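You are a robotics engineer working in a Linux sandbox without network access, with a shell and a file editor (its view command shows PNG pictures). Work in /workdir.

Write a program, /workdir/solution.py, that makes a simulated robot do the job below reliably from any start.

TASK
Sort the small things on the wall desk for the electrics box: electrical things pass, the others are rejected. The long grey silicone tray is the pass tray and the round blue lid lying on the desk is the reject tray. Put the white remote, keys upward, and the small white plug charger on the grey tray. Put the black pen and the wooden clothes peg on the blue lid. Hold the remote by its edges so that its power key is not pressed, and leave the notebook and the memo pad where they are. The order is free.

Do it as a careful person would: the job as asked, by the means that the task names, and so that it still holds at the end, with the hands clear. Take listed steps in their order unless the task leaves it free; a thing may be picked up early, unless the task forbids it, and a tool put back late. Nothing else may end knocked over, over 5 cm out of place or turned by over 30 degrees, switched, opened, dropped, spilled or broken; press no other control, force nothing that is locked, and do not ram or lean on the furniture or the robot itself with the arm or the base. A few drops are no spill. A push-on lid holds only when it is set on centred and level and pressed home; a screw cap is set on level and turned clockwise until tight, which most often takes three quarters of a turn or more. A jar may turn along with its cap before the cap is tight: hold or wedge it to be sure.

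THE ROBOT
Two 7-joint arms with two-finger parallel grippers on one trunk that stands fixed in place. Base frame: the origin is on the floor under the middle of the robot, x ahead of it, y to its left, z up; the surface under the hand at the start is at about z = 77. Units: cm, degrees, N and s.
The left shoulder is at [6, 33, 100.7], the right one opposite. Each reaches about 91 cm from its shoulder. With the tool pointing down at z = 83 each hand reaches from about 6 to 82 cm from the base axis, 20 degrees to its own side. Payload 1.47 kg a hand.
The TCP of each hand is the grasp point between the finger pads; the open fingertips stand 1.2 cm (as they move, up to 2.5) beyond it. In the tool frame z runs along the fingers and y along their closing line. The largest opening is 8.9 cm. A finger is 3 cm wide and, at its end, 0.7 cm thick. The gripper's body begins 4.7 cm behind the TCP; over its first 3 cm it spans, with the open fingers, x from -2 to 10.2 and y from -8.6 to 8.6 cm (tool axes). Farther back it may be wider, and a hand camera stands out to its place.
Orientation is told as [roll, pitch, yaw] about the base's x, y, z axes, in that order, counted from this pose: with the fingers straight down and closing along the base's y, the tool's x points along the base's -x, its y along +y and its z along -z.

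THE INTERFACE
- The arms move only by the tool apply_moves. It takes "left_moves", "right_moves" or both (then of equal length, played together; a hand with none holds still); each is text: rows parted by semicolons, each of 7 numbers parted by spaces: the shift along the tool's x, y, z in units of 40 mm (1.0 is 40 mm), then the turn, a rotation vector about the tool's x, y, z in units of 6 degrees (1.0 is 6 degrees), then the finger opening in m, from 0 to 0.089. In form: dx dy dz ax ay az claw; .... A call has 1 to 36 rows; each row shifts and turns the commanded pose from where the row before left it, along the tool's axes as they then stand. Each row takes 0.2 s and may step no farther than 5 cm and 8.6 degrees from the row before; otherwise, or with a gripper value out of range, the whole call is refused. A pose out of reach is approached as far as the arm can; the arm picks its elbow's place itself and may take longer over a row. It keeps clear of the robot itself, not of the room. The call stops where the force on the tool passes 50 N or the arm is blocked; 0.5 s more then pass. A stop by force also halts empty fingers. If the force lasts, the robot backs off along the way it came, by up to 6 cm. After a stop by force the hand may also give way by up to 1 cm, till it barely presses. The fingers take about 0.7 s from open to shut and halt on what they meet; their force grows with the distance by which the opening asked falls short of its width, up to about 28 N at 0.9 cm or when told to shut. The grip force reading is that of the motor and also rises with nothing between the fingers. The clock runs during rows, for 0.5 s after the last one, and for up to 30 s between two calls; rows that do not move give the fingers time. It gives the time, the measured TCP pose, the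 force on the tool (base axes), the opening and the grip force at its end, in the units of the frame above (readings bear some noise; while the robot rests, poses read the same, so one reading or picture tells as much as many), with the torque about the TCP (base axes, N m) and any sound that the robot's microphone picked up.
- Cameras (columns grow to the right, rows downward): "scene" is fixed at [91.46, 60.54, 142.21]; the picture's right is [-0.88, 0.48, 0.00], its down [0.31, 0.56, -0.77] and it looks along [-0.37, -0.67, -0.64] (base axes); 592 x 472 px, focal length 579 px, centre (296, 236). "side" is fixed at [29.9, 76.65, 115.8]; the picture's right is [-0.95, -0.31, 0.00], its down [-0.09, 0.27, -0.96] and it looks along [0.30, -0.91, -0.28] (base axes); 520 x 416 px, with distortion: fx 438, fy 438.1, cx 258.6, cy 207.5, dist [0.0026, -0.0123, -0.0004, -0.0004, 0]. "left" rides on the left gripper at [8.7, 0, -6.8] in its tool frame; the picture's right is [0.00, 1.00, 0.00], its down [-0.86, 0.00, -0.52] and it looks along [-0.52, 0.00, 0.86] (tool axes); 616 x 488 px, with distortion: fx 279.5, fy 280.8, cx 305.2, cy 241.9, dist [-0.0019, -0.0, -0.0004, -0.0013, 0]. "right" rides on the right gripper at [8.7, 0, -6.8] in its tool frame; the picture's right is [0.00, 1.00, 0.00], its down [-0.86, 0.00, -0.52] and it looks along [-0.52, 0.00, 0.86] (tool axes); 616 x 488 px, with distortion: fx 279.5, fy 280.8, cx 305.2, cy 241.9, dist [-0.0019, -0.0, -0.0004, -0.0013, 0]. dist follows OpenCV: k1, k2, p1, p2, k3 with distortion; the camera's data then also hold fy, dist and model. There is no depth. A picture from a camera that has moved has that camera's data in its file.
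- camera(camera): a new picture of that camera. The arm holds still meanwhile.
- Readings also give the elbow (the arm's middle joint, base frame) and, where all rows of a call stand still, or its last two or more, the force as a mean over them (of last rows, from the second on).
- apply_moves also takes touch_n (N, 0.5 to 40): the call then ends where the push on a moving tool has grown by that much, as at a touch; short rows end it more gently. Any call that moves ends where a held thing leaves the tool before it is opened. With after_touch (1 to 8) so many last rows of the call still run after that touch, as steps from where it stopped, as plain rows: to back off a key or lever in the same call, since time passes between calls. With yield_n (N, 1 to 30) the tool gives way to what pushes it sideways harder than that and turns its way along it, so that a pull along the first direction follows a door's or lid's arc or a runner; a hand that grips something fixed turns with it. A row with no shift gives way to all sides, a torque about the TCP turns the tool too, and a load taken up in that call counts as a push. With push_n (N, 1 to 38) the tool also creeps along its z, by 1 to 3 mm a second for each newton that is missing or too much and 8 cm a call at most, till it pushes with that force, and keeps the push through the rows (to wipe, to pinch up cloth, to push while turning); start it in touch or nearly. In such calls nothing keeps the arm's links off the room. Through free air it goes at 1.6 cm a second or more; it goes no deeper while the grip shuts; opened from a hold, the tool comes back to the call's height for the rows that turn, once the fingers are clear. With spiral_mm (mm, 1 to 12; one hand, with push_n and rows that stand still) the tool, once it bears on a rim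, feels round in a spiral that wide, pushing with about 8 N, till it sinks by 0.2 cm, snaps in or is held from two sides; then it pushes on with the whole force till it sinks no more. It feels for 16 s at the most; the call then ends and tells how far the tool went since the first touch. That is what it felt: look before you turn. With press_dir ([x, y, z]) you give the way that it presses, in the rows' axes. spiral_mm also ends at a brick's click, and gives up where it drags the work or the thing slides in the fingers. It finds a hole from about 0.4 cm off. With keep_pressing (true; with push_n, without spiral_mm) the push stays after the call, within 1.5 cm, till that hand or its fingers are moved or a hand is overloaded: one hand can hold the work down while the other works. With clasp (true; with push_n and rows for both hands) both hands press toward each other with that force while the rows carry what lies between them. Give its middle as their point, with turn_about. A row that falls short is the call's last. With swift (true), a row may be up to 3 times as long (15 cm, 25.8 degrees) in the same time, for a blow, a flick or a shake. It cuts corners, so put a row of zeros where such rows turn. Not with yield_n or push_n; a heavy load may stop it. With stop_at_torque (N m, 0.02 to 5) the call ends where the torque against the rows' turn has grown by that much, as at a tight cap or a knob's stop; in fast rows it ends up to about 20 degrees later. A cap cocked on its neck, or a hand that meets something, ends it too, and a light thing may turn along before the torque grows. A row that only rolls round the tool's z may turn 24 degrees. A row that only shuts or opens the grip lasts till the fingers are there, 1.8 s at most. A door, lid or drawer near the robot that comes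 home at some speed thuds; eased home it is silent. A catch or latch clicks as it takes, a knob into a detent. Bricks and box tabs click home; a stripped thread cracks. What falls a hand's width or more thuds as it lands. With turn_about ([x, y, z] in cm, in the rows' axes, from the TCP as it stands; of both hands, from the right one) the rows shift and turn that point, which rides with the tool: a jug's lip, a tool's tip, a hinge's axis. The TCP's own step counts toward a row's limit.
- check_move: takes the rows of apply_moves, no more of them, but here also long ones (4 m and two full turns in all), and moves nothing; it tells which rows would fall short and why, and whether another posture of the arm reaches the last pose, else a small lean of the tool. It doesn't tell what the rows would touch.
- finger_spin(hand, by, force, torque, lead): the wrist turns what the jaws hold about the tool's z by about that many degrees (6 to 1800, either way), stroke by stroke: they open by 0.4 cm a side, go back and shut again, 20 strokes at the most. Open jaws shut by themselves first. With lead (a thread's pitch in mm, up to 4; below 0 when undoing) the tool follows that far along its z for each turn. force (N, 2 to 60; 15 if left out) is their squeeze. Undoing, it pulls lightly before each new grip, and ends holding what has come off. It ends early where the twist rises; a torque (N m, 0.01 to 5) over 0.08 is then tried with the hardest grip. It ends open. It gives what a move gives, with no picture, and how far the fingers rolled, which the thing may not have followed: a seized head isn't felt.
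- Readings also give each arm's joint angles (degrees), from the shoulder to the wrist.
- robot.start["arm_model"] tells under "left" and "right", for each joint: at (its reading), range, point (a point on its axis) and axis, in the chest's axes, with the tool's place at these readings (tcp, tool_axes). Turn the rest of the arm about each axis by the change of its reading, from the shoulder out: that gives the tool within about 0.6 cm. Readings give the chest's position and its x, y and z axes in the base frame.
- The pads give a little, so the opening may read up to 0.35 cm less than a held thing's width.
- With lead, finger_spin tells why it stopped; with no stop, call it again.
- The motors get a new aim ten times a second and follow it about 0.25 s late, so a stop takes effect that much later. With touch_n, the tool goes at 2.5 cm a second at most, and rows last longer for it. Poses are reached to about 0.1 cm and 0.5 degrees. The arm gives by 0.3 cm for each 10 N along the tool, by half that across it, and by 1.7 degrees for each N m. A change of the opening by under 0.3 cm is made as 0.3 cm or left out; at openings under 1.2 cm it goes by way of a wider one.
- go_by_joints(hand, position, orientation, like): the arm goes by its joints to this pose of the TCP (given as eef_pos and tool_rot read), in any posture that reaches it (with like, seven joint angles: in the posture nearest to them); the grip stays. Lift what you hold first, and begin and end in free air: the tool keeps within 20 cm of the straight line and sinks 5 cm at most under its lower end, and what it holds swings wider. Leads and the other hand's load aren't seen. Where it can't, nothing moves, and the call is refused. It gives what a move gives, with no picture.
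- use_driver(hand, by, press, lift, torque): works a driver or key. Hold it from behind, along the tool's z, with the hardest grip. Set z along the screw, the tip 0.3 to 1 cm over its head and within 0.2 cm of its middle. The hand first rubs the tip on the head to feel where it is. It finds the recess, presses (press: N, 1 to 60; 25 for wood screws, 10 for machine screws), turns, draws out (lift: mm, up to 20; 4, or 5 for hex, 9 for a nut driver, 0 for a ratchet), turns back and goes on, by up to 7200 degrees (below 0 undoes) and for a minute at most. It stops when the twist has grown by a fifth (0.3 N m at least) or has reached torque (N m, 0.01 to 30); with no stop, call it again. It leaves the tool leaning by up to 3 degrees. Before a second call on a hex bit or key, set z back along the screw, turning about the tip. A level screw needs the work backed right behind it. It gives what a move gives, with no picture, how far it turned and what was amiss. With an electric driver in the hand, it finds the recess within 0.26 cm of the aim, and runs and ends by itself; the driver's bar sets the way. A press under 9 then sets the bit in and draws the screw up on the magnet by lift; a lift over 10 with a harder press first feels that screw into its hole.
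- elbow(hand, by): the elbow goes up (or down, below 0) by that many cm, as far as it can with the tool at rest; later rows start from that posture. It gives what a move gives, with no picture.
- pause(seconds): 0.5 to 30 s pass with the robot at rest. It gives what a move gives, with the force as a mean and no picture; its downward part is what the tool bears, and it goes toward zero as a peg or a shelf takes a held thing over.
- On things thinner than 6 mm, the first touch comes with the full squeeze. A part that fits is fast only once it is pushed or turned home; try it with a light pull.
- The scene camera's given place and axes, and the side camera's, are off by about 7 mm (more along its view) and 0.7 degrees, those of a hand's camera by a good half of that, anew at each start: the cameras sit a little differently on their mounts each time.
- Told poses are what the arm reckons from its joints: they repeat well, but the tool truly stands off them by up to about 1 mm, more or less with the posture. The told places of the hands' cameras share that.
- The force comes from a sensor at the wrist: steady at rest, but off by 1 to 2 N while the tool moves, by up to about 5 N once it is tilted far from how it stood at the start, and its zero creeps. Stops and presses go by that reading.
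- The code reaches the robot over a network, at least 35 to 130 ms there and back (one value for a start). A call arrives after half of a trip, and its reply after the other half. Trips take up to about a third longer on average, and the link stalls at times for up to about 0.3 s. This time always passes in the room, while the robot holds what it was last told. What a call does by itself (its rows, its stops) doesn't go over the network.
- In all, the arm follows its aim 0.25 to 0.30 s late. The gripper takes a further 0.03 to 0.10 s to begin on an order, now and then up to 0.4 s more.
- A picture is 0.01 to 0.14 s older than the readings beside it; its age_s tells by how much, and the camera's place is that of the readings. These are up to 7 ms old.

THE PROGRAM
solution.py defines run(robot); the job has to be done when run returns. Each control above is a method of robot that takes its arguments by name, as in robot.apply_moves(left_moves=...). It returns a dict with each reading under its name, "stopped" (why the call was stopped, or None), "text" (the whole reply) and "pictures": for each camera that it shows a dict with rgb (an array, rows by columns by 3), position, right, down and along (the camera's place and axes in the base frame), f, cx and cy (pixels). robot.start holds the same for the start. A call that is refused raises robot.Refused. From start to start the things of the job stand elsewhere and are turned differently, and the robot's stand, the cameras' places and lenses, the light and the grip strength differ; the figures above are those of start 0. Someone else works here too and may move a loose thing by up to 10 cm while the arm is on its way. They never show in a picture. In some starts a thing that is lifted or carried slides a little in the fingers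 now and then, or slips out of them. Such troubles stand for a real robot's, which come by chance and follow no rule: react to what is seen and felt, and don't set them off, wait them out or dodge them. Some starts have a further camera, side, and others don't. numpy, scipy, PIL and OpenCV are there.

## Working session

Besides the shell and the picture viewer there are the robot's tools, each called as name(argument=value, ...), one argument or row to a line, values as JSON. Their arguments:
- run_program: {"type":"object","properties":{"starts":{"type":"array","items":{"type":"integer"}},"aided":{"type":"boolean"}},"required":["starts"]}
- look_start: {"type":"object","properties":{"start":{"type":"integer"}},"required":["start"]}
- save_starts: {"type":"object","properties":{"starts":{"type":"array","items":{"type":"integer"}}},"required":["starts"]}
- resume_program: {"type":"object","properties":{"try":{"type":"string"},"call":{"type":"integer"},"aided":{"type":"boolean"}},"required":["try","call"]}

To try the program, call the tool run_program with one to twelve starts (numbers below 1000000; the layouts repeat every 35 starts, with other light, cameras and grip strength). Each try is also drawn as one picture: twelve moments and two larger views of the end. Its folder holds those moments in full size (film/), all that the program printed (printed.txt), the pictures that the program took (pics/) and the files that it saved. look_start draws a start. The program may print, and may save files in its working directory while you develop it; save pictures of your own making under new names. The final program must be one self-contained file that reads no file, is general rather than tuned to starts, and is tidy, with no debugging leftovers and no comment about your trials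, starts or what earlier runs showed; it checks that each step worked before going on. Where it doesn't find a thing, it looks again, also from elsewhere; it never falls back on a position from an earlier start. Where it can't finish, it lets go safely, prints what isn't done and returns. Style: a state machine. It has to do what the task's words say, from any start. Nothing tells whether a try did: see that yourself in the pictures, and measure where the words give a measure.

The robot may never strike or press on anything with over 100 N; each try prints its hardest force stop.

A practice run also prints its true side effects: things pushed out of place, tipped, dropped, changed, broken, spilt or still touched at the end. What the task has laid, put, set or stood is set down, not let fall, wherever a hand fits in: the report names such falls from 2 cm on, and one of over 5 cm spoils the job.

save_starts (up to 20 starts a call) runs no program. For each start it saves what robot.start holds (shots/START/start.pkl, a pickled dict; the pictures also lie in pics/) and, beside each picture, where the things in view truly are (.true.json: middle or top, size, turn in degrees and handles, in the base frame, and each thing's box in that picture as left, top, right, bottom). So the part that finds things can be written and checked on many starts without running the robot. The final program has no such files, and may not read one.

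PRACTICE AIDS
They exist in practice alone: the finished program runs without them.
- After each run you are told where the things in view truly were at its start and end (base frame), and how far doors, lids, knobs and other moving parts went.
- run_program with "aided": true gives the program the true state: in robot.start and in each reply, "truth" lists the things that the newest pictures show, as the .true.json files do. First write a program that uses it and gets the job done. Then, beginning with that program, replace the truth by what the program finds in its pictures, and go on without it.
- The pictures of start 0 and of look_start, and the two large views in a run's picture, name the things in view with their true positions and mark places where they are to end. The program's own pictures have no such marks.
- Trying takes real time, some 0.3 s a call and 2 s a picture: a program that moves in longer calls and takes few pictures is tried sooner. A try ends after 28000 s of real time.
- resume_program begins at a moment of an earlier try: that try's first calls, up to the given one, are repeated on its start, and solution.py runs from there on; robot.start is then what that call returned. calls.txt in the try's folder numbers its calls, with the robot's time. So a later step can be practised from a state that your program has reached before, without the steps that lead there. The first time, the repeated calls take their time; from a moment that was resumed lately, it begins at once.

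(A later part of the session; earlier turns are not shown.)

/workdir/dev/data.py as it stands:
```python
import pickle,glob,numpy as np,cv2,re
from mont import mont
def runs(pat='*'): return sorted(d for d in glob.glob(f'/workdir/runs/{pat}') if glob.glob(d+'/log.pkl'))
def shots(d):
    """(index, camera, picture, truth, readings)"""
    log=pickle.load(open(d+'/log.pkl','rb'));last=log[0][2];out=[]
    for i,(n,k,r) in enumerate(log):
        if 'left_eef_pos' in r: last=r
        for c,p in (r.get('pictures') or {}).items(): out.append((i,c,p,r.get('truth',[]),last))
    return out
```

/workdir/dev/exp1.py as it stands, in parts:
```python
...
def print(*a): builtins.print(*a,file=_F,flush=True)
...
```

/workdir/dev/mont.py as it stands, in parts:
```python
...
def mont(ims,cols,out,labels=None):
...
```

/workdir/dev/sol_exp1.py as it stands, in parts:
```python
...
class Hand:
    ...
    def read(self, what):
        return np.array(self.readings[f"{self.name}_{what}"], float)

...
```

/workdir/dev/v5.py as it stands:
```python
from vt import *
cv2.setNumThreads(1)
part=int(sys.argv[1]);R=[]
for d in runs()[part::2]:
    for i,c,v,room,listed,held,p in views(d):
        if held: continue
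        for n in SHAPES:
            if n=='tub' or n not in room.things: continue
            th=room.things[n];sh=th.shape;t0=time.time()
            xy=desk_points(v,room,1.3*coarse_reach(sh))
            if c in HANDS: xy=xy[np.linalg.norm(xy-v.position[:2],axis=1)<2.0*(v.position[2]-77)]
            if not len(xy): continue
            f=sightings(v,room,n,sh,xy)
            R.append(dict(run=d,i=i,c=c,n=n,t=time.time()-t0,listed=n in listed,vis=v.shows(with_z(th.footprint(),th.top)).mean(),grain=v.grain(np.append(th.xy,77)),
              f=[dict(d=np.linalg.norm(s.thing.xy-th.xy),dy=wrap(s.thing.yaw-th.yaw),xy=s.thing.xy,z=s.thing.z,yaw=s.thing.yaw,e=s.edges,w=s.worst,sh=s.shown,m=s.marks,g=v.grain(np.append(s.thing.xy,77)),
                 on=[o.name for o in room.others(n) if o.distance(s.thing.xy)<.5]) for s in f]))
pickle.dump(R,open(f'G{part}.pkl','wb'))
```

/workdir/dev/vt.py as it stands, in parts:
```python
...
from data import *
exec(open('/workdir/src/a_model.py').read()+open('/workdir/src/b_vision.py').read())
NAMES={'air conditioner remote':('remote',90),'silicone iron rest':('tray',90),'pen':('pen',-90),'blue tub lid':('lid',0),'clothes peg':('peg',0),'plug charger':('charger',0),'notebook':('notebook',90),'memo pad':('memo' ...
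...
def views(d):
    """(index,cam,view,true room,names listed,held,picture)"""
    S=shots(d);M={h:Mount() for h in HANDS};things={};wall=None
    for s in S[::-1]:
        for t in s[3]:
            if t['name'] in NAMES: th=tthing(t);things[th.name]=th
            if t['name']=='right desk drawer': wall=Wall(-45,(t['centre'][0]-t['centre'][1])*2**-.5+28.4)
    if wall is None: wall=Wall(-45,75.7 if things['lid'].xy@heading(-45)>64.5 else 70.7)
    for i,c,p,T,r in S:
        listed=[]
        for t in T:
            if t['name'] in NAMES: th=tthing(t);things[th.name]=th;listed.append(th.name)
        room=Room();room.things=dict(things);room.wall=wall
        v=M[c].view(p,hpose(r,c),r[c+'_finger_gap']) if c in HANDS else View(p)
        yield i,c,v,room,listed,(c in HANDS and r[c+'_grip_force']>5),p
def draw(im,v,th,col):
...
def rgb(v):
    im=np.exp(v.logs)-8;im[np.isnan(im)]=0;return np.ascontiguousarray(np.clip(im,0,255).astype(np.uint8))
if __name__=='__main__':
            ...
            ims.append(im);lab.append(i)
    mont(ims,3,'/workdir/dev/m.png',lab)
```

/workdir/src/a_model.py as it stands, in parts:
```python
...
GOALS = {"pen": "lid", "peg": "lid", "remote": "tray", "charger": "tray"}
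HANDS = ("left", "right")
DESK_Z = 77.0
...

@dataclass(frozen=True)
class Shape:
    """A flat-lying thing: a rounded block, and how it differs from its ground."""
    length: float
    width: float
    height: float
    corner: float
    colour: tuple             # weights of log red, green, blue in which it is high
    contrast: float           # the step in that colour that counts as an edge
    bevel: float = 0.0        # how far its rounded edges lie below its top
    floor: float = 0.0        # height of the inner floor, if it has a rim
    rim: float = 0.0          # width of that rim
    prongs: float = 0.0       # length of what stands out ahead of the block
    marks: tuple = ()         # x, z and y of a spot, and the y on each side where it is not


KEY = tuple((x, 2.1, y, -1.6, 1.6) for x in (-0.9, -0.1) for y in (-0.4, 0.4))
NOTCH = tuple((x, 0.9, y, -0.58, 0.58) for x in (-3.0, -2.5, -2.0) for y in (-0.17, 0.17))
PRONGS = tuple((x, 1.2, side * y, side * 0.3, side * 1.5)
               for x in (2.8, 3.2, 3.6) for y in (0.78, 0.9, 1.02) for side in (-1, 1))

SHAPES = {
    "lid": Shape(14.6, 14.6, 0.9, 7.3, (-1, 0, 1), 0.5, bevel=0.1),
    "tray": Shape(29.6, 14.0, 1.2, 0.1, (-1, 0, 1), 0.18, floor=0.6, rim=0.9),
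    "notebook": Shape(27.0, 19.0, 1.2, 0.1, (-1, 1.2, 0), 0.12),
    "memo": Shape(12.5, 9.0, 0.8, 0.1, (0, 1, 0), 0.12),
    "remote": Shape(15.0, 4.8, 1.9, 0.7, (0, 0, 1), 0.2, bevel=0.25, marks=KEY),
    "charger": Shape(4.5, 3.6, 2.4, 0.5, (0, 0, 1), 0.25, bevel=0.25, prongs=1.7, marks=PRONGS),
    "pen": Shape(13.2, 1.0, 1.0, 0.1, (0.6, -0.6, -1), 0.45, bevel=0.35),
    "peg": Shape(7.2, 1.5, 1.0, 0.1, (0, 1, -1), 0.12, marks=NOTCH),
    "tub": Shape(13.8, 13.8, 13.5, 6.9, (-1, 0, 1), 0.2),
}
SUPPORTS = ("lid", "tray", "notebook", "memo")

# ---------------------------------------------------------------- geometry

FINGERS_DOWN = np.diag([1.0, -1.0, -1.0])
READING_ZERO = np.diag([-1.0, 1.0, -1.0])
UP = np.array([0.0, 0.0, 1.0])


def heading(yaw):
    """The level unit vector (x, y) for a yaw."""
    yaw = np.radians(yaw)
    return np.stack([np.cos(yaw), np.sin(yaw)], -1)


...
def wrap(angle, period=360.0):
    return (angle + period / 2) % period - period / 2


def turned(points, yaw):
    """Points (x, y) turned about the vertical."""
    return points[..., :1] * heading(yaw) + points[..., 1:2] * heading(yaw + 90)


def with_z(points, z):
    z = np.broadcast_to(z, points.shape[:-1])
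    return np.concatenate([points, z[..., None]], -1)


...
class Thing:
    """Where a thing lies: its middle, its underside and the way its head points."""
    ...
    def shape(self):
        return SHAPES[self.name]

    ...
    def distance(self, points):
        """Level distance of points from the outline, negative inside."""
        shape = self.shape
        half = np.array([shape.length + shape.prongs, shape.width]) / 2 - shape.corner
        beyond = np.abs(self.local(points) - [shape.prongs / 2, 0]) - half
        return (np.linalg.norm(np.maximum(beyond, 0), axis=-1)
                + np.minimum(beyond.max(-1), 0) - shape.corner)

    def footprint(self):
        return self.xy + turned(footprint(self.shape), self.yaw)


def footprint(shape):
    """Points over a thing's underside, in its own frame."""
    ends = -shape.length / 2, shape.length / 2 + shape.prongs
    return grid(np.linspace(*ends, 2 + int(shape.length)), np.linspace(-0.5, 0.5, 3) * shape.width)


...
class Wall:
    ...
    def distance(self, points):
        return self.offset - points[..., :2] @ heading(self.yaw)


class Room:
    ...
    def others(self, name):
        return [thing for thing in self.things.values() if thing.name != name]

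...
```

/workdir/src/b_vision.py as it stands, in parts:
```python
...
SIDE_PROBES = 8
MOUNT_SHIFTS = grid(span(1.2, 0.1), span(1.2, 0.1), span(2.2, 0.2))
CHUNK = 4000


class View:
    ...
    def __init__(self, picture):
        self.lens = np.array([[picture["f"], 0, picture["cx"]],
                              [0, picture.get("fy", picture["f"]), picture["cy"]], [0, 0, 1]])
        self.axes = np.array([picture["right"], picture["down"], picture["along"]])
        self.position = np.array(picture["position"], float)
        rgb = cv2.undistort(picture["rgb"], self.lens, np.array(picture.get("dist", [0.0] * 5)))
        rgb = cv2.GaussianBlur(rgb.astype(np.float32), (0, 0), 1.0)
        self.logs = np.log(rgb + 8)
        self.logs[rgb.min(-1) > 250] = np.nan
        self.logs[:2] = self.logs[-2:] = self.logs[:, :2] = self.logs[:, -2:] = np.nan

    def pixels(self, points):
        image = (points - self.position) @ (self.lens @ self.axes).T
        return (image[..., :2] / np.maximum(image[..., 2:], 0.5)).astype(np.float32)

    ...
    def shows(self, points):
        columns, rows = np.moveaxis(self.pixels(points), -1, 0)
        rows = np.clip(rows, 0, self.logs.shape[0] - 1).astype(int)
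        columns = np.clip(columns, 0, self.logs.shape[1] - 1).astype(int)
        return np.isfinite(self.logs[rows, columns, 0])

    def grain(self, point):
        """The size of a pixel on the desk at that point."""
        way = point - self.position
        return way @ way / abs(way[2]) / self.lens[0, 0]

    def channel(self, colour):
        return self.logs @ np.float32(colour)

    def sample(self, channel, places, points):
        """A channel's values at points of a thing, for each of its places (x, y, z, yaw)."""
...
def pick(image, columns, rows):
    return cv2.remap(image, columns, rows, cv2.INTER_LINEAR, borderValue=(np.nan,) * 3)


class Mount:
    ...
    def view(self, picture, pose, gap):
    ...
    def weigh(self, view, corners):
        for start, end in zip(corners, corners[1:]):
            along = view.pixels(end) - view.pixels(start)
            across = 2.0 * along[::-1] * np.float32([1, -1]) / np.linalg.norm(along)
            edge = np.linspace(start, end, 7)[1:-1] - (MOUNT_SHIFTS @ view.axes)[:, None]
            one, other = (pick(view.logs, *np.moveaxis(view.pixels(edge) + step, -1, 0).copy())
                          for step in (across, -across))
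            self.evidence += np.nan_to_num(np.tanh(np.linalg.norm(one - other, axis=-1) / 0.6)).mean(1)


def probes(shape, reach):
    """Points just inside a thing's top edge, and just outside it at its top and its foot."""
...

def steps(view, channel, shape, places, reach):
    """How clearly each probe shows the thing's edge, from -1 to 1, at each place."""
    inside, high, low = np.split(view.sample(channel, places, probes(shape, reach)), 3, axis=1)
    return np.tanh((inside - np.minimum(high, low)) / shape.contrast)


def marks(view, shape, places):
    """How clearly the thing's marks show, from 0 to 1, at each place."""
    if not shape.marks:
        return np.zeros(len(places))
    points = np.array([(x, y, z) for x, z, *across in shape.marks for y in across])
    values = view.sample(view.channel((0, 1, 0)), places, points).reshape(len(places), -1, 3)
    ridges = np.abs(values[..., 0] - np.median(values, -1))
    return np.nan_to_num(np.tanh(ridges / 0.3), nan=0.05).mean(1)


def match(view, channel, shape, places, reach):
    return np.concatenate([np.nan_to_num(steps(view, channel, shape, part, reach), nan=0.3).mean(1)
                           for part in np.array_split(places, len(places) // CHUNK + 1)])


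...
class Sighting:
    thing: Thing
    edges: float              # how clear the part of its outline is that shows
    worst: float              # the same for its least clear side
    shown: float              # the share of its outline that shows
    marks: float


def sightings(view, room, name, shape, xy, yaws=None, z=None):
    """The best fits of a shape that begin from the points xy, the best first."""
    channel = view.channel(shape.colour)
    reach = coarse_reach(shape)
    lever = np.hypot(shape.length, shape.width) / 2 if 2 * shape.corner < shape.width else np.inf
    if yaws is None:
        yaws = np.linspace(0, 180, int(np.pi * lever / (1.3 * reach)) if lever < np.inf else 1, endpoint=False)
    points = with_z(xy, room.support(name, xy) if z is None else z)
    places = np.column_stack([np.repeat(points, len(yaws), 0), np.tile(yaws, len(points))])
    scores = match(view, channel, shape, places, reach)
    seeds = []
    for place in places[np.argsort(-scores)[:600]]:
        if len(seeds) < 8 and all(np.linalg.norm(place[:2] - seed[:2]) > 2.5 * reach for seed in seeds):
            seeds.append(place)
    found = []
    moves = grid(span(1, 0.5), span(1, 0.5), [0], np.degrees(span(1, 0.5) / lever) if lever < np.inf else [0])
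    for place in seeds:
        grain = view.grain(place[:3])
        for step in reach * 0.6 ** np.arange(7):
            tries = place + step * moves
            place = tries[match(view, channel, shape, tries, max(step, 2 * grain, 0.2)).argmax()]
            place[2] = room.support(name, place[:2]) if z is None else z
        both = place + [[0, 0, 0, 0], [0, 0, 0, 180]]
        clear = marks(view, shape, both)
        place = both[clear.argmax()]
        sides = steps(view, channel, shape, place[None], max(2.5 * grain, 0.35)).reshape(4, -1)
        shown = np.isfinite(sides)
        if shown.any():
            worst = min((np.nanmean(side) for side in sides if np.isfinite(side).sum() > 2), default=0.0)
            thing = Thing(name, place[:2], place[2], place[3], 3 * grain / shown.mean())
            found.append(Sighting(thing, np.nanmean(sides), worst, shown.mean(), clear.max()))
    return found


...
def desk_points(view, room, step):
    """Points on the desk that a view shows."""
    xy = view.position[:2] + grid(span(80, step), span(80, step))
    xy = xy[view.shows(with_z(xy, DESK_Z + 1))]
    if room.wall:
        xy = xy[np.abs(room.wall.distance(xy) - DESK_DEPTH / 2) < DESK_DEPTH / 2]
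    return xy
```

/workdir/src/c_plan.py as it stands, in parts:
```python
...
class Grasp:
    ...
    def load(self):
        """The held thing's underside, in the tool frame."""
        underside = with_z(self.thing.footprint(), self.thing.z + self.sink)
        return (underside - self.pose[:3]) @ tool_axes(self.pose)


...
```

```bash
cd /workdir/dev; cat > v6.py <<'E'
import pickle,numpy as np,sys
R=pickle.load(open('G0.pkl','rb'))+pickle.load(open('G1.pkl','rb'))
GO=('pen','peg','remote','charger')
for cams in (('left','right'),('scene','side')):
  print(cams)
  for n in ('lid','tray','notebook','memo')+GO:
    Q=[r for r in R if r['n']==n and r['c'] in cams]
    T=[];F=[];miss=[]
    for r in Q:
        tol=2.0 if 'left' in cams else 4.5
        good=[s for s in r['f'] if s['d']<tol and (n=='lid' or abs((s['dy']+90)%180-90)<25)]
        if r['vis']>.85 and r['grain']<.4:
            if good: s=max(good,key=lambda s:s['e']);T.append((s['e'],s['w'],s['m'],r['run'][-11:],r['i'],r['c'],round(r['grain'],2)))
            else: miss.append((r['run'][-11:],r['i'],r['c'],round(r['grain'],2)))
        for s in r['f']:
            if s not in good and s['sh']>.75 and s['g']<.4 and not (set(s['on'])&set(GO)): F.append((s['e'],s['w'],s['m'],r['run'][-11:],r['i'],r['c'],round(s['d'],1),s['on'],round(s['sh'],2),round(s['g'],2))) 
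    k=lambda t:(t[0]+t[1])/2
    T.sort(key=k);F.sort(key=k,reverse=True)
    print(n,'time %.2f'%np.max([r['t'] for r in Q]),'true',len(T),np.percentile([k(t) for t in T],[0,5,10,25,50]).round(2),'missed',len(miss),miss[:3])
    print('     false',np.round([k(t) for t in F[:40:4]],2))
    if 'left' in cams:
      for t in F[:3]: print('        ',np.round(t[:3],2),*t[3:])
E
sed -i 's/if s not in good and/if not any(s is g for g in good) and/' v6.py; python v6.py
```

```text
('left', 'right')
lid time 0.03 true 42 [0.63 0.89 0.92 0.94 0.96] missed 0 []
     false [0.51 0.32 0.29 0.26 0.26 0.25 0.25 0.23 0.22 0.22]
         [0.59 0.43 0.  ] 007_start11 50 left 46.3 ['tub'] 0.81 0.18
         [0.53 0.32 0.  ] 007_start11 52 left 45.7 ['tub'] 0.81 0.17
         [0.53 0.3  0.  ] 007_start11 52 left 45.7 ['tub'] 0.81 0.17
tray time 0.08 true 27 [0.35 0.36 0.37 0.47 0.87] missed 0 []
     false [0.48 0.44 0.4  0.38 0.38 0.36 0.36 0.35 0.34 0.33]
         [0.54 0.43 0.  ] /007_start9 0 right 28.1 [] 0.78 0.25
         [0.55 0.37 0.  ] /007_start1 0 right 26.6 [] 0.78 0.33
         [0.59 0.29 0.  ] /007_start5 0 right 18.3 ['memo', 'notebook'] 0.88 0.3
notebook time 0.08 true 30 [0.39 0.54 0.63 0.71 0.8 ] missed 0 []
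     false [0.56 0.48 0.45 0.43 0.41 0.4  0.4  0.38 0.37 0.37]
         [0.62 0.51 0.  ] /007_start1 0 left 10.4 [] 1.0 0.21
         [0.64 0.47 0.  ] /007_start5 0 left 10.5 [] 0.97 0.21
         [0.63 0.43 0.  ] /007_start7 0 left 2.0 ['memo'] 0.84 0.26
memo time 0.06 true 40 [0.64 0.73 0.77 0.89 0.94] missed 1 [('/005_start4', 60, 'right', np.float64(0.11))]
     false [0.95 0.84 0.76 0.74 0.72 0.71 0.7  0.7  0.69 0.69]
         [0.95 0.94 0.  ] /004_start0 5 left 15.4 ['notebook'] 0.78 0.14
         [0.97 0.85 0.  ] /007_start8 0 left 13.8 ['notebook'] 0.78 0.26
         [0.93 0.77 0.  ] /007_start7 0 left 14.0 ['notebook'] 0.81 0.3
pen time 0.34 true 69 [0.05 0.35 0.55 0.64 0.82] missed 2 [('/007_start3', 0, 'left', np.float64(0.26)), ('/005_start4', 0, 'left', np.float64(0.27))]
     false [0.99 0.96 0.88 0.87 0.85 0.83 0.81 0.8  0.79 0.79]
         [0.99 0.99 0.  ] /007_start2 3 left 47.3 [] 1.0 0.24
         [0.99 0.99 0.  ] /005_start4 3 left 47.4 [] 1.0 0.24
         [0.99 0.97 0.  ] 005_start10 3 left 46.8 [] 1.0 0.23
peg time 0.18 true 50 [0.45 0.58 0.6  0.7  0.81] missed 11 [('005_start17', 3, 'left', np.float64(0.16)), ('/005_start6', 3, 'left', np.float64(0.19)), ('/007_start3', 0, 'right', np.float64(0.22))]
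     false [1.   0.99 0.98 0.96 0.93 0.92 0.9  0.9  0.89 0.87]
         [1.  1.  0.6] /005_start6 3 left 30.7 [] 1.0 0.24
         [1.   1.   0.61] /005_start6 3 left 30.7 [] 1.0 0.24
         [1.  1.  0.9] /007_start5 46 left 41.5 [] 1.0 0.14
remote time 0.07 true 61 [0.57 0.67 0.74 0.85 0.95] missed 0 []
     false [0.93 0.85 0.84 0.82 0.81 0.79 0.76 0.76 0.75 0.75]
         [0.96 0.9  0.05] /005_start4 71 right 8.7 [] 0.81 0.17
         [0.95 0.85 0.01] /007_start3 3 left 5.8 ['notebook'] 0.78 0.16
         [0.94 0.82 0.  ] /005_start4 0 right 6.4 ['notebook'] 1.0 0.23
charger time 0.07 true 41 [0.55 0.86 0.97 0.98 1.  ] missed 4 [('/007_start7', 48, 'left', np.float64(0.07)), ('/007_start1', 59, 'left', np.float64(0.07)), ('/007_start1', 70, 'left', np.float64(0.07))]
     false [0.99 0.94 0.92 0.9  0.88 0.87 0.86 0.85 0.85 0.84]
         [0.99 0.98 0.02] /007_start8 0 right 51.0 [] 0.94 0.2
         [0.98 0.96 0.27] /007_start2 0 right 47.4 ['tray'] 0.84 0.17
         [0.98 0.95 0.53] /007_start1 70 left 24.5 [] 1.0 0.22
('scene', 'side')
lid time 0.03 true 27 [0.89 0.91 0.93 0.95 0.96] missed 0 []
     false [0.37 0.37 0.33 0.3  0.29 0.28 0.26 0.25 0.25 0.24]
tray time 0.08 true 25 [0.23 0.54 0.56 0.86 0.94] missed 2 [('005_start17', 0, 'scene', np.float64(0.33)), ('005_start17', 62, 'scene', np.float64(0.33))]
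     false [0.49 0.44 0.43 0.41 0.4  0.39 0.39 0.38 0.38 0.37]
notebook time 0.08 true 28 [0.66 0.69 0.71 0.73 0.76] missed 0 []
     false [0.59 0.55 0.49 0.49 0.47 0.46 0.45 0.43 0.42 0.41]
memo time 0.06 true 29 [0.94 0.95 0.98 0.99 1.  ] missed 0 []
     false [0.88 0.75 0.71 0.7  0.69 0.66 0.65 0.62 0.61 0.59]
pen time 0.33 true 22 [0.36 0.57 0.59 0.7  0.87] missed 6 [('005_start17', 62, 'scene', np.float64(0.32)), ('007_start11', 63, 'scene', np.float64(0.34)), ('/007_start7', 62, 'scene', np.float64(0.27))]
     false [0.88 0.8  0.74 0.71 0.7  0.67 0.63 0.62 0.6  0.59]
peg time 0.21 true 14 [0.71 0.76 0.85 1.   1.  ] missed 11 [('/004_start0', 0, 'scene', np.float64(0.27)), ('005_start17', 0, 'scene', np.float64(0.39)), ('005_start17', 62, 'scene', np.float64(0.34))]
     false [1.   0.99 0.98 0.94 0.92 0.88 0.85 0.85 0.84 0.8 ]
remote time 0.08 true 29 [0.89 0.94 0.95 0.97 0.98] missed 1 [('005_start17', 62, 'scene', np.float64(0.33))]
     false [0.96 0.92 0.91 0.89 0.88 0.84 0.82 0.81 0.8  0.78]
charger time 0.07 true 19 [0.97 0.98 0.98 0.99 1.  ] missed 7 [('/004_start0', 63, 'scene', np.float64(0.31)), ('005_start17', 62, 'scene', np.float64(0.36)), ('/007_start9', 62, 'scene', np.float64(0.31))]
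     false [0.99 0.99 0.99 0.99 0.98 0.97 0.96 0.93 0.92 0.91]
```

```bash
cd /workdir/dev; cat > v7.py <<'E'
from vt import *
import matplotlib
E
python -c "import matplotlib" ; cat > v7.py <<'E'
from vt import *
R=[]
for d in runs():
    for i,c,v,room,listed,held,p in views(d):
        if held: continue
        xy=desk_points(v,room,1.5)
        u=(xy-room.things['lid'].xy)@heading(45);xy=xy[(u>-15)&(u<70)]
        for t in room.things.values(): xy=xy[t.distance(xy)>1.5]
        if len(xy)<30: continue
        def col(P):
            u=v.pixels(P)[None];return pick(v.logs,u[...,0].copy(),u[...,1].copy())[0]
        desk=np.nanmedian(col(with_z(xy,77.)),0)
        for n in listed:
            if n=='tub': continue
            th=room.things[n];sh=th.shape
            if v.shows(with_z(th.footprint(),th.top)).mean()<.8 or v.grain(np.append(th.xy,77))>.35: continue
            s=sightings(v,room,n,sh,th.xy+np.zeros((1,2)),np.array([th.yaw]),th.z)[0].thing
            P=probes(sh,min(.35*sh.width,1.3) if n!='peg' else .35)[:32];I=col(with_z(s.xy+turned(P[:,:2],s.yaw),s.z+P[:,2]))
            P=probes(sh,1.6)[32:64];O=col(with_z(s.xy+turned(P[:,:2],s.yaw),s.z+P[:,2]))
            on=[o.name for o in room.others(n) if o.name in SUPPORTS and o.distance(th.xy)<0 and n in GOALS]
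            R.append((n,c,on[0] if on else 'desk',np.nanmedian(I,0),np.nanmedian(O,0),desk,d[-11:],i,np.nanmedian(np.abs(I-np.nanmedian(I,0)),0)))
pickle.dump(R,open('C.pkl','wb'))
M=np.array([[1,1,1],[-3,0,3],[-1.5,3,-1.5]]).T/3
np.set_printoptions(linewidth=200,suppress=True)
for n in SHAPES:
  for on in ('desk',)+SUPPORTS:
    Q=[r for r in R if r[0]==n and r[2]==on]
    if len(Q)<3: continue
    for lab,k in (('vs desk',5),('vs ring',4)):
        D=np.array([r[3]-r[k] for r in Q])@M
        print(n,on,len(Q),lab,*[nm+str(np.percentile(D[:,j],[0,5,50,95,100]).round(2)) for j,nm in enumerate(('L','B-R','G'))])
D=np.array([r[5] for r in R])@M
print('desk',*[nm+str(np.percentile(D[:,j],[0,5,50,95,100]).round(2)) for j,nm in enumerate(('L','B-R','G'))])
E
python v7.py
```

```text
lid desk 81 vs desk L[-0.37 -0.3  -0.21 -0.08 -0.01] B-R[0.81 1.15 1.28 1.36 1.41] G[-0.2  -0.15 -0.12 -0.09 -0.09]
lid desk 81 vs ring L[-0.38 -0.34 -0.22 -0.11 -0.02] B-R[0.8  1.16 1.26 1.34 1.38] G[-0.19 -0.15 -0.11 -0.09 -0.09]
tray desk 53 vs desk L[-0.1   0.02  0.22  0.35  0.4 ] B-R[0.22 0.26 0.33 0.38 0.38] G[-0.02  0.01  0.02  0.03  0.04]
tray desk 53 vs ring L[0.01 0.06 0.16 0.4  1.01] B-R[0.3  0.34 0.39 0.55 0.83] G[-0.06 -0.01  0.02  0.04  0.08]
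notebook desk 51 vs desk L[0.07 0.22 0.42 0.53 0.56] B-R[0.1  0.16 0.2  0.25 0.28] G[0.   0.03 0.05 0.07 0.11]
notebook desk 51 vs ring L[0.14 0.25 0.39 0.49 0.53] B-R[0.08 0.18 0.23 0.28 0.29] G[0.02 0.03 0.05 0.08 0.11]
memo desk 61 vs desk L[0.42 0.46 0.62 0.74 0.84] B-R[0.07 0.1  0.14 0.19 0.24] G[0.04 0.04 0.06 0.07 0.07]
memo desk 61 vs ring L[0.14 0.29 0.55 0.76 0.95] B-R[-0.08 -0.05  0.05  0.2   0.22] G[0.   0.01 0.04 0.08 0.11]
remote tray 17 vs desk L[-0.35  0.29  0.59  0.91  0.92] B-R[0.02 0.16 0.28 0.31 0.32] G[0.01 0.01 0.02 0.03 0.03]
remote tray 17 vs ring L[0.32 0.36 0.53 0.61 0.61] B-R[-0.1  -0.09 -0.06  0.02  0.18] G[-0.01 -0.01  0.    0.04  0.13]
remote notebook 61 vs desk L[0.54 0.6  0.76 0.91 0.96] B-R[0.14 0.22 0.29 0.37 0.41] G[0.   0.01 0.02 0.04 0.05]
remote notebook 61 vs ring L[0.32 0.37 0.48 0.68 0.72] B-R[0.06 0.08 0.13 0.29 0.36] G[-0.05 -0.03 -0.02  0.03  0.05]
charger desk 50 vs desk L[0.34 0.42 0.62 0.83 1.07] B-R[0.25 0.26 0.31 0.36 0.38] G[0.   0.01 0.02 0.03 0.04]
charger desk 50 vs ring L[0.38 0.51 0.66 0.74 0.77] B-R[0.23 0.26 0.35 0.38 0.4 ] G[0.   0.01 0.03 0.04 0.04]
charger tray 16 vs desk L[0.36 0.47 0.57 0.75 0.78] B-R[0.23 0.24 0.29 0.31 0.32] G[0.01 0.01 0.02 0.03 0.03]
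charger tray 16 vs ring L[0.31 0.45 0.59 0.65 0.67] B-R[-0.1  -0.08 -0.05 -0.02 -0.01] G[-0.02 -0.01 -0.    0.01  0.01]
pen lid 33 vs desk L[-0.97 -0.95 -0.77 -0.16  0.08] B-R[0.2  0.27 0.41 0.72 1.37] G[-0.1  -0.09 -0.04  0.02  0.05]
pen lid 33 vs ring L[-0.98 -0.94 -0.66 -0.03  0.14] B-R[-1.06 -0.63  0.16  0.41  0.5 ] G[-0.13 -0.09  0.03  0.1   0.13]
pen notebook 65 vs desk L[-1.09 -1.   -0.58  0.11  0.4 ] B-R[0.08 0.14 0.23 0.3  0.36] G[-0.02 -0.01  0.02  0.05  0.07]
pen notebook 65 vs ring L[-1.34 -1.19 -0.88 -0.25 -0.1 ] B-R[-0.09 -0.06  0.03  0.11  0.23] G[-0.07 -0.05 -0.02  0.01  0.03]
peg desk 50 vs desk L[-0.19 -0.13  0.17  0.26  0.31] B-R[-0.31 -0.22 -0.13 -0.05  0.05] G[0.02 0.04 0.07 0.1  0.1 ]
peg desk 50 vs ring L[-0.23 -0.22  0.15  0.28  0.37] B-R[-0.46 -0.25 -0.13 -0.03 -0.01] G[-0.02  0.04  0.07  0.12  0.23]
peg lid 29 vs desk L[-0.77  0.01  0.3   0.4   0.46] B-R[-0.18 -0.15 -0.05  0.41  0.7 ] G[-0.09 -0.06  0.07  0.09  0.1 ]
peg lid 29 vs ring L[-0.56  0.25  0.58  0.67  0.71] B-R[-1.41 -1.4  -1.26 -0.62 -0.2 ] G[-0.01  0.05  0.18  0.22  0.22]
desk L[3.88 4.09 4.37 4.56 5.45] B-R[-0.39 -0.28 -0.14  0.    0.09] G[-0.07 -0.03 -0.01  0.02  0.03]Traceback (most recent call last):
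  File "<string>", line 1, in <module>
    import matplotlib
ModuleNotFoundError: No module named 'matplotlib'
```

```bash
cd /workdir/src; python - <<'E'
s=open('a_model.py').read()
a=s.index('@dataclass(frozen=True)\nclass Shape');b=s.index('SUPPORTS =')
s=s[:a]+'''@dataclass(frozen=True)
class Shape:
    """A flat-lying thing: a rounded block and its looks.

    Colours are logarithmic, as (brightness, blue less red, green less both).
    """
    length: float
    width: float
    height: float
    corner: float
    tint: tuple               # its colour less that of the desk
    leeway: tuple             # how far that may be off
    edge: tuple               # weights by which it stands out from its ground by 1 or more
    bevel: float = 0.0        # how far its rounded edges lie below its top
    floor: float = 0.0        # height of the inner floor, if it has a rim
    rim: float = 0.0          # width of that rim
    prongs: float = 0.0       # length of what stands out ahead of the block
    marks: tuple = ()         # x, z and y of a spot, and the y on each side where it is not


KEY = tuple((x, 2.1, y, -1.6, 1.6) for x in (-0.9, -0.1) for y in (-0.4, 0.4))
NOTCH = tuple((x, 0.9, y, -0.58, 0.58) for x in (-3.0, -2.5, -2.0) for y in (-0.17, 0.17))
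PRONGS = tuple((x, 1.2, side * y, side * 0.3, side * 1.5)
               for x in (2.8, 3.2, 3.6) for y in (0.78, 0.9, 1.02) for side in (-1, 1))

SHAPES = {
    "lid": Shape(14.5, 14.5, 0.9, 7.25, (-0.2, 1.25, -0.12), (0.5, 0.4, 0.1), (0, 2, 0), 0.1),
    "tray": Shape(29.6, 14.0, 1.2, 0.1, (0.2, 0.33, 0.02), (0.4, 0.15, 0.05), (0, 5.5, 0),
                  floor=0.6, rim=0.9),
    "notebook": Shape(27.0, 19.0, 1.2, 0.1, (0.4, 0.2, 0.05), (0.4, 0.12, 0.05), (1.7, 4, 9)),
    "memo": Shape(12.5, 9.0, 0.8, 0.1, (0.62, 0.13, 0.06), (0.35, 0.09, 0.04), (8, 0, 5)),
    "remote": Shape(15.0, 4.8, 1.9, 0.7, (0.72, 0.29, 0.02), (0.45, 0.13, 0.04), (5, 2.5, -1.7),
                    0.25, marks=KEY),
    "charger": Shape(4.5, 3.6, 2.4, 0.5, (0.65, 0.31, 0.02), (0.4, 0.12, 0.04), (4, 2, -1.3),
                     0.25, prongs=1.7, marks=PRONGS),
    "pen": Shape(13.2, 1.0, 1.0, 0.1, (-0.9, 0.28, 0.0), (0.7, 0.25, 0.08), (-2.2, -1.8, 0), 0.35),
    "peg": Shape(7.2, 1.45, 1.0, 0.1, (0.17, -0.12, 0.07), (0.5, 0.17, 0.05), (0, -4, 8),
                 marks=NOTCH),
    "tub": Shape(13.8, 13.8, 13.5, 6.9, (0, 0, 0), (1, 1, 1), (0, 5, 0)),
}
'''+s[b:]
open('a_model.py','w').write(s)
s=open('b_vision.py').read()
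s=s.replace("CHUNK = 4000\n","CHUNK = 4000\nCOLOUR_AXES = np.float32([[1 / 3, 1 / 3, 1 / 3], [-1, 0, 1], [-0.5, 1, -0.5]])\n")
s=s.replace("self.logs = np.log(rgb + 8)","self.logs = np.log(rgb + 8) @ COLOUR_AXES.T\n        self.desk_colour = None")
s=s.replace("np.nan_to_num(np.tanh(np.linalg.norm(one - other, axis=-1) / 0.6)).mean(1)","np.nan_to_num(np.tanh(np.linalg.norm((one - other) * [3, 1.2, 1.4], axis=-1))).mean(1)")
s=s.replace('''    def channel(self, colour):
        return self.logs @ np.float32(colour)
''','''    def colours(self, points):
        pixels = self.pixels(points).reshape(-1, points.shape[-2], 2)
        return pick(self.logs, pixels[..., 0].copy(), pixels[..., 1].copy()).reshape(points.shape)

    def channel(self, shape):
        """For each pixel, the colour by which a thing stands out, and how like the thing it is."""
        likeness = np.ones(self.logs.shape[:2], np.float32)
        if self.desk_colour is not None:
            off = (self.logs - np.float32(self.desk_colour + shape.tint)) / np.float32(shape.leeway)
            likeness = 1 / (1 + (0.5 * np.sum(off ** 2, -1)) ** 2)
        return np.dstack([self.logs @ np.float32(shape.edge), likeness])
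''')
s=s.replace('''    return np.tanh((inside - np.minimum(high, low)) / shape.contrast)''','''    return np.tanh(inside - np.minimum(high, low))[..., 0] * (1 - strict + strict * inside[..., 1])''')
s=s.replace("def steps(view, channel, shape, places, reach):","def steps(view, channel, shape, places, reach, strict):")
s=s.replace("view.sample(view.channel((0, 1, 0)), places, points)","view.sample(view.logs, places, points)[..., 0]")
s=s.replace("def match(view, channel, shape, places, reach):","def match(view, channel, shape, places, reach, strict):").replace("part, reach), nan","part, reach, strict), nan")
s=s.replace("view.channel(shape.colour)","view.channel(shape)").replace("match(view, channel, shape, places, reach)\n","match(view, channel, shape, places, reach, 1.0)\n")
s=s.replace("max(step, 2 * grain, 0.2)).argmax","max(step, 2 * grain, 0.2), 0.3).argmax")
s=s.replace("max(2.5 * grain, 0.35)).reshape(4, -1)","max(2.5 * grain, 0.35), 0.0).reshape(4, -1)\n        like = view.sample(channel, place[None], probes(shape, min(1.2, 0.25 * shape.width))[:4 * SIDE_PROBES])[0, :, 1]")
s=s.replace("shown.mean(), clear.max()))","shown.mean(), clear.max(), np.nanmean(like) if np.isfinite(like).any() else 0))")
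s=s.replace("    marks: float\n","    marks: float\n    like: float\n")
s+='''

def take_desk_colour(view, room):
    xy = desk_points(view, room, 2.0)
    for thing in room.things.values():
        xy = xy[thing.distance(xy) > 1.5]
    xy = xy[np.argsort(np.linalg.norm(xy - room.things["lid"].xy - 20 * heading(room.wall.yaw + 90), axis=1))[:400]]
    if len(xy) > 10:
        view.desk_colour = np.nanmedian(view.colours(with_z(xy, DESK_Z)), 0)
'''
open('b_vision.py','w').write(s)
s=open('../dev/vt.py').read()
s=s.replace("        yield i,c,v","        take_desk_colour(v,room)\n        yield i,c,v").replace("im=np.exp(v.logs)-8","im=np.exp(v.logs@np.linalg.inv(COLOUR_AXES).T)-8")
open('../dev/vt.py','w').write(s)
s=open('../dev/v5.py').read()
s=s.replace("m=s.marks,","m=s.marks,l=s.like,").replace("        if held: continue","        if held or v.desk_colour is None: continue")
open('../dev/v5.py','w').write(s)
s=open('../dev/v6.py').read()
s=s.replace("s['e'],s['w'],s['m'],","s['e'],s['w'],s['m'],s['l'],").replace("k=lambda t:(t[0]+t[1])/2","k=lambda t:(t[0]+t[1])/2*t[3]").replace("np.round(t[:3],2),*t[3:]","np.round(t[:4],2),*t[4:]")
s=s.replace("      for t in F[:3]:","      for t in T[:3]: print('      T ',np.round(t[:4],2),*t[4:])\n      for t in F[:3]:").replace("round(r['grain'],2)))\n        for","'%.2f'%r['grain']))\n        for")
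s=s.replace("if r['vis']>.85 and","if r['listed'] and r['vis']>.85 and")
open('../dev/v6.py','w').write(s)
E
cd ../dev; export OPENBLAS_NUM_THREADS=1; python v5.py 0 & python v5.py 1; wait; python v6.py
```

```text
('left', 'right')
lid time 0.05 true 43 [0.34 0.78 0.85 0.9  0.95] missed 0 []
     false [0.15 0.06 0.05 0.04 0.04 0.03 0.03]
      T  [0.77 0.48 0.   0.54] /007_start9 32 right 0.08
      T  [0.91 0.88 0.   0.86] /004_start0 32 right 0.11
      T  [0.94 0.85 0.   0.87] /005_start6 31 left 0.11
         [0.56 0.37 0.   0.32] 007_start11 50 left 46.3 ['tub'] 0.84 0.18
         [0.52 0.31 0.   0.36] 007_start11 52 left 45.7 ['tub'] 0.84 0.17
         [ 0.37 -0.04  0.    0.65] /007_start9 0 right 2.0 [] 0.84 0.25
tray time 0.12 true 27 [0.22 0.32 0.33 0.44 0.83] missed 0 []
     false [0.33 0.24 0.23 0.21 0.2  0.2  0.19 0.18 0.18 0.17]
      T  [0.66 0.05 0.   0.61] /005_start4 71 right 0.13
      T  [0.77 0.04 0.   0.79] /005_start4 0 right 0.12
      T  [ 0.75 -0.    0.    0.87] /007_start9 0 right 0.12
         [0.59 0.24 0.   0.81] /007_start1 0 left 2.3 [] 0.81 0.23
         [0.36 0.28 0.   0.81] /007_start3 3 left 2.2 [] 0.84 0.16
         [0.56 0.29 0.   0.59] /005_start4 0 left 10.8 [] 0.91 0.26
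notebook time 0.12 true 30 [0.25 0.37 0.56 0.6  0.65] missed 0 []
     false [0.28 0.25 0.23 0.22 0.21 0.2  0.19 0.17 0.17 0.16]
      T  [0.42 0.32 0.   0.67] /007_start1 35 left 0.09
      T  [0.71 0.32 0.   0.54] /007_start9 35 left 0.1
      T  [0.77 0.33 0.   0.88] /005_start6 3 left 0.15
         [0.54 0.33 0.   0.65] 007_start11 0 left 6.5 [] 0.81 0.21
         [0.51 0.29 0.   0.69] /007_start3 44 left 18.6 ['tray'] 0.78 0.22
         [0.64 0.24 0.   0.58] /007_start8 0 right 7.8 [] 0.78 0.29
memo time 0.08 true 40 [0.41 0.58 0.62 0.8  0.9 ] missed 1 [('005_start10', 43, 'right', '0.13')]
     false [0.82 0.62 0.5  0.47 0.44 0.41 0.39 0.35 0.34 0.34]
      T  [0.74 0.26 0.   0.82] /005_start4 60 right 0.11
      T  [0.93 0.8  0.   0.64] /007_start2 19 right 0.15
      T  [0.86 0.5  0.   0.85] /005_start6 31 left 0.16
         [0.96 0.84 0.   0.92] /007_start8 0 left 13.8 ['notebook'] 0.78 0.26
         [0.93 0.76 0.   0.88] /007_start7 0 left 14.0 ['notebook'] 0.81 0.3
         [0.85 0.57 0.   0.94] 005_start10 0 left 13.9 ['notebook'] 1.0 0.26
pen time 0.38 true 65 [0.01 0.17 0.2  0.44 0.68] missed 6 [('005_start17', 0, 'left', '0.25'), ('/007_start7', 0, 'left', '0.27'), ('/007_start9', 18, 'left', '0.07')]
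     false [0.74 0.68 0.6  0.59 0.57 0.55 0.54 0.53 0.52 0.5 ]
      T  [ 0.58 -0.55  0.    0.82] /007_start3 19 right 0.07
      T  [ 0.64 -0.17  0.    0.59] /005_start4 19 right 0.07
      T  [0.49 0.13 0.   0.53] /007_start5 0 left 0.3
         [0.85 0.74 0.   0.93] 005_start10 72 left 19.2 ['tray'] 0.84 0.1
         [0.9  0.85 0.   0.8 ] 005_start10 0 right 9.9 ['notebook'] 1.0 0.26
         [0.88 0.81 0.   0.82] 005_start10 19 right 11.4 ['notebook'] 1.0 0.09
peg time 0.21 true 61 [0.2  0.37 0.43 0.53 0.64] missed 0 []
     false [0.72 0.66 0.63 0.62 0.61 0.61 0.6  0.59 0.58 0.58]
      T  [0.73 0.41 0.99 0.35] /007_start8 21 right 0.07
      T  [0.47 0.16 0.62 0.87] /007_start2 21 right 0.07
      T  [0.59 0.29 0.8  0.72] /007_start7 0 right 0.13
         [0.77 0.69 0.11 0.98] /007_start8 0 left 33.4 ['memo', 'notebook'] 1.0 0.19
         [0.77 0.69 0.12 0.98] /007_start8 0 left 33.4 ['memo', 'notebook'] 1.0 0.19
         [0.77 0.63 0.07 0.97] 005_start10 0 left 33.8 ['memo', 'notebook'] 1.0 0.19
remote time 0.10 true 54 [0.41 0.54 0.6  0.73 0.9 ] missed 7 [('/004_start0', 47, 'left', '0.07'), ('005_start17', 46, 'left', '0.07'), ('/007_start3', 55, 'left', '0.07')]
     false [0.79 0.72 0.69 0.66 0.65 0.62 0.61 0.58 0.56 0.55]
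      T  [0.89 0.75 1.   0.49] /007_start9 46 left 0.07
      T  [0.91 0.81 1.   0.51] /007_start5 46 left 0.07
      T  [0.95 0.84 1.   0.55] /005_start6 44 left 0.08
         [0.95 0.85 0.01 0.88] /005_start4 0 right 2.3 ['notebook'] 0.88 0.31
         [0.91 0.78 0.   0.9 ] 005_start10 3 left 5.0 ['notebook'] 0.91 0.16
         [0.88 0.8  0.04 0.89] /007_start7 3 left 5.1 ['notebook'] 1.0 0.15
charger time 0.09 true 37 [0.41 0.77 0.87 0.94 0.98] missed 8 [('007_start11', 61, 'left', '0.08'), ('/007_start7', 48, 'left', '0.07'), ('005_start10', 5, 'left', '0.13')]
     false [0.85 0.64 0.62 0.59 0.58 0.55 0.54 0.54 0.53 0.52]
      T  [0.8  0.28 0.7  0.76] 005_start10 61 left 0.07
      T  [0.98 0.95 0.39 0.56] /007_start8 62 left 0.07
      T  [0.96 0.89 0.47 0.9 ] /007_start1 59 left 0.07
         [0.93 0.77 0.06 0.99] /005_start4 48 left 0.1 [] 1.0 0.07
         [0.94 0.91 0.06 0.92] /007_start3 5 left 0.6 [] 1.0 0.14
         [0.79 0.57 0.01 0.98] /005_start4 60 right 18.4 ['tray'] 1.0 0.22
('scene', 'side')
lid time 0.04 true 27 [0.72 0.8  0.88 0.89 0.92] missed 0 []
     false [0.09 0.07 0.05 0.05 0.05 0.04 0.04 0.04 0.03 0.02]
tray time 0.10 true 27 [0.2  0.41 0.41 0.53 0.9 ] missed 0 []
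     false [0.29 0.25 0.24 0.23 0.22 0.21 0.21 0.2  0.2  0.19]
notebook time 0.11 true 15 [0.51 0.53 0.54 0.56 0.6 ] missed 0 []
     false [0.37 0.32 0.3  0.28 0.27 0.26 0.25 0.25 0.23 0.22]
memo time 0.07 true 16 [0.92 0.92 0.93 0.94 0.97] missed 0 []
     false [0.62 0.51 0.48 0.45 0.43 0.41 0.39 0.38 0.37 0.36]
pen time 0.35 true 20 [0.27 0.31 0.32 0.51 0.69] missed 8 [('005_start17', 62, 'scene', '0.32'), ('007_start11', 63, 'scene', '0.34'), ('/007_start3', 71, 'scene', '0.34')]
     false [0.7  0.61 0.6  0.56 0.48 0.43 0.41 0.37 0.35 0.33]
peg time 0.23 true 20 [0.34 0.53 0.58 0.61 0.65] missed 5 [('005_start17', 0, 'scene', '0.39'), ('005_start17', 62, 'scene', '0.34'), ('/005_start6', 0, 'scene', '0.29')]
     false [0.66 0.63 0.62 0.61 0.58 0.58 0.56 0.55 0.54 0.53]
remote time 0.09 true 30 [0.82 0.84 0.84 0.88 0.9 ] missed 0 []
     false [0.78 0.75 0.73 0.71 0.69 0.66 0.65 0.63 0.61 0.59]
charger time 0.10 true 20 [0.92 0.95 0.96 0.97 0.99] missed 6 [('005_start17', 62, 'scene', '0.36'), ('007_start11', 0, 'scene', '0.21'), ('005_start10', 0, 'side', '0.34')]
     false [0.98 0.96 0.78 0.74 0.71 0.7  0.67 0.62 0.6  0.53]
```

```bash
cd /workdir/src; python - <<'E'
s=open('b_vision.py').read()
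s=s.replace("""        if len(seeds) < 8 and all(np.linalg.norm(place[:2] - seed[:2]) > 2.5 * reach for seed in seeds):""","""        if len(seeds) < 10 and all(np.linalg.norm(place[:2] - seed[:2]) > 2.5 * reach
                                   or abs(wrap(place[3] - seed[3], 180)) > 40 for seed in seeds):""")
open('b_vision.py','w').write(s)
E
cd ../dev; export OPENBLAS_NUM_THREADS=1; python v5.py 0 & python v5.py 1; wait; cat > v8.py <<'E'
from vt import *
R=pickle.load(open('G0.pkl','rb'))+pickle.load(open('G1.pkl','rb'))
GO=('pen','peg','remote','charger')
k=lambda s:(s['e']+s['w'])/2*s['l']
mode=sys.argv[1];want=[]
for n in sys.argv[2].split(','):
    L=[]
    for r in R:
        if r['n']!=n or r['c'] not in HANDS: continue
        isg=lambda s:s['d']<2 and (n=='lid' or abs((s['dy']+90)%180-90)<25)
        good=[s for s in r['f'] if isg(s)]
        if mode=='T' and r['listed'] and r['vis']>.85 and r['grain']<.25:
            s=max(good,key=k) if good else None
            L.append((k(s) if s else -1,r,s))
        if mode=='F':
            bad=[s for s in r['f'] if not isg(s) and s['d']>1.0 and s['sh']>.75 and s['g']<.25 and not set(s['on'])&set(GO)]
            if bad: s=max(bad,key=k);L.append((-k(s),r,s))
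    L.sort(key=lambda t:t[0]);want+=L[:int(sys.argv[3])]
out={}
for d in {w[1]['run'] for w in want}:
    for i,c,v,room,listed,held,p in views(d):
        for j,(sc,r,s) in enumerate(want):
            if (r['run'],r['i'],r['c'])==(d,i,c):
                th=Thing(r['n'],s['xy'],s['z'],s['yaw']) if s else room.things[r['n']]
                im=np.clip(cv2.addWeighted(rgb(v),.7,p['rgb'],.6,0),0,255)
                u=v.pixels(np.append(th.xy,th.top));U=v.pixels(with_z(th.footprint(),th.top));h=max(np.abs(U-u).max()*1.5,40)
                A=np.float32([[130/h,0,130-u[0]*130/h],[0,130/h,130-u[1]*130/h]]);im=cv2.warpAffine(im,A,(260,260))
                P=probes(th.shape,0)[:32]
                for q in v.pixels(with_z(th.xy+turned(P[:,:2],th.yaw),th.z+P[:,2])): cv2.circle(im,tuple((A[:,:2]@q+A[:,2]).astype(int).tolist()),1,(0,255,0) if s else (255,0,0),-1)
                cv2.putText(im,'%s %s %d%s'%(r['n'],d[-3:],i,c[0]),(3,14),0,.45,(255,255,0),1)
                if s: cv2.putText(im,'e%.2f w%.2f l%.2f m%.2f'%(s['e'],s['w'],s['l'],s['m']),(3,252),0,.45,(255,255,0),1)
                out[j]=im
mont([out[j] for j in sorted(out)],7,'/workdir/dev/m.png')
E
python v8.py T pen,peg,remote,charger,tray 7; cp m.png m1.png;  python v8.py F pen,peg,remote,charger,memo 7
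```

```text
(no output)
```

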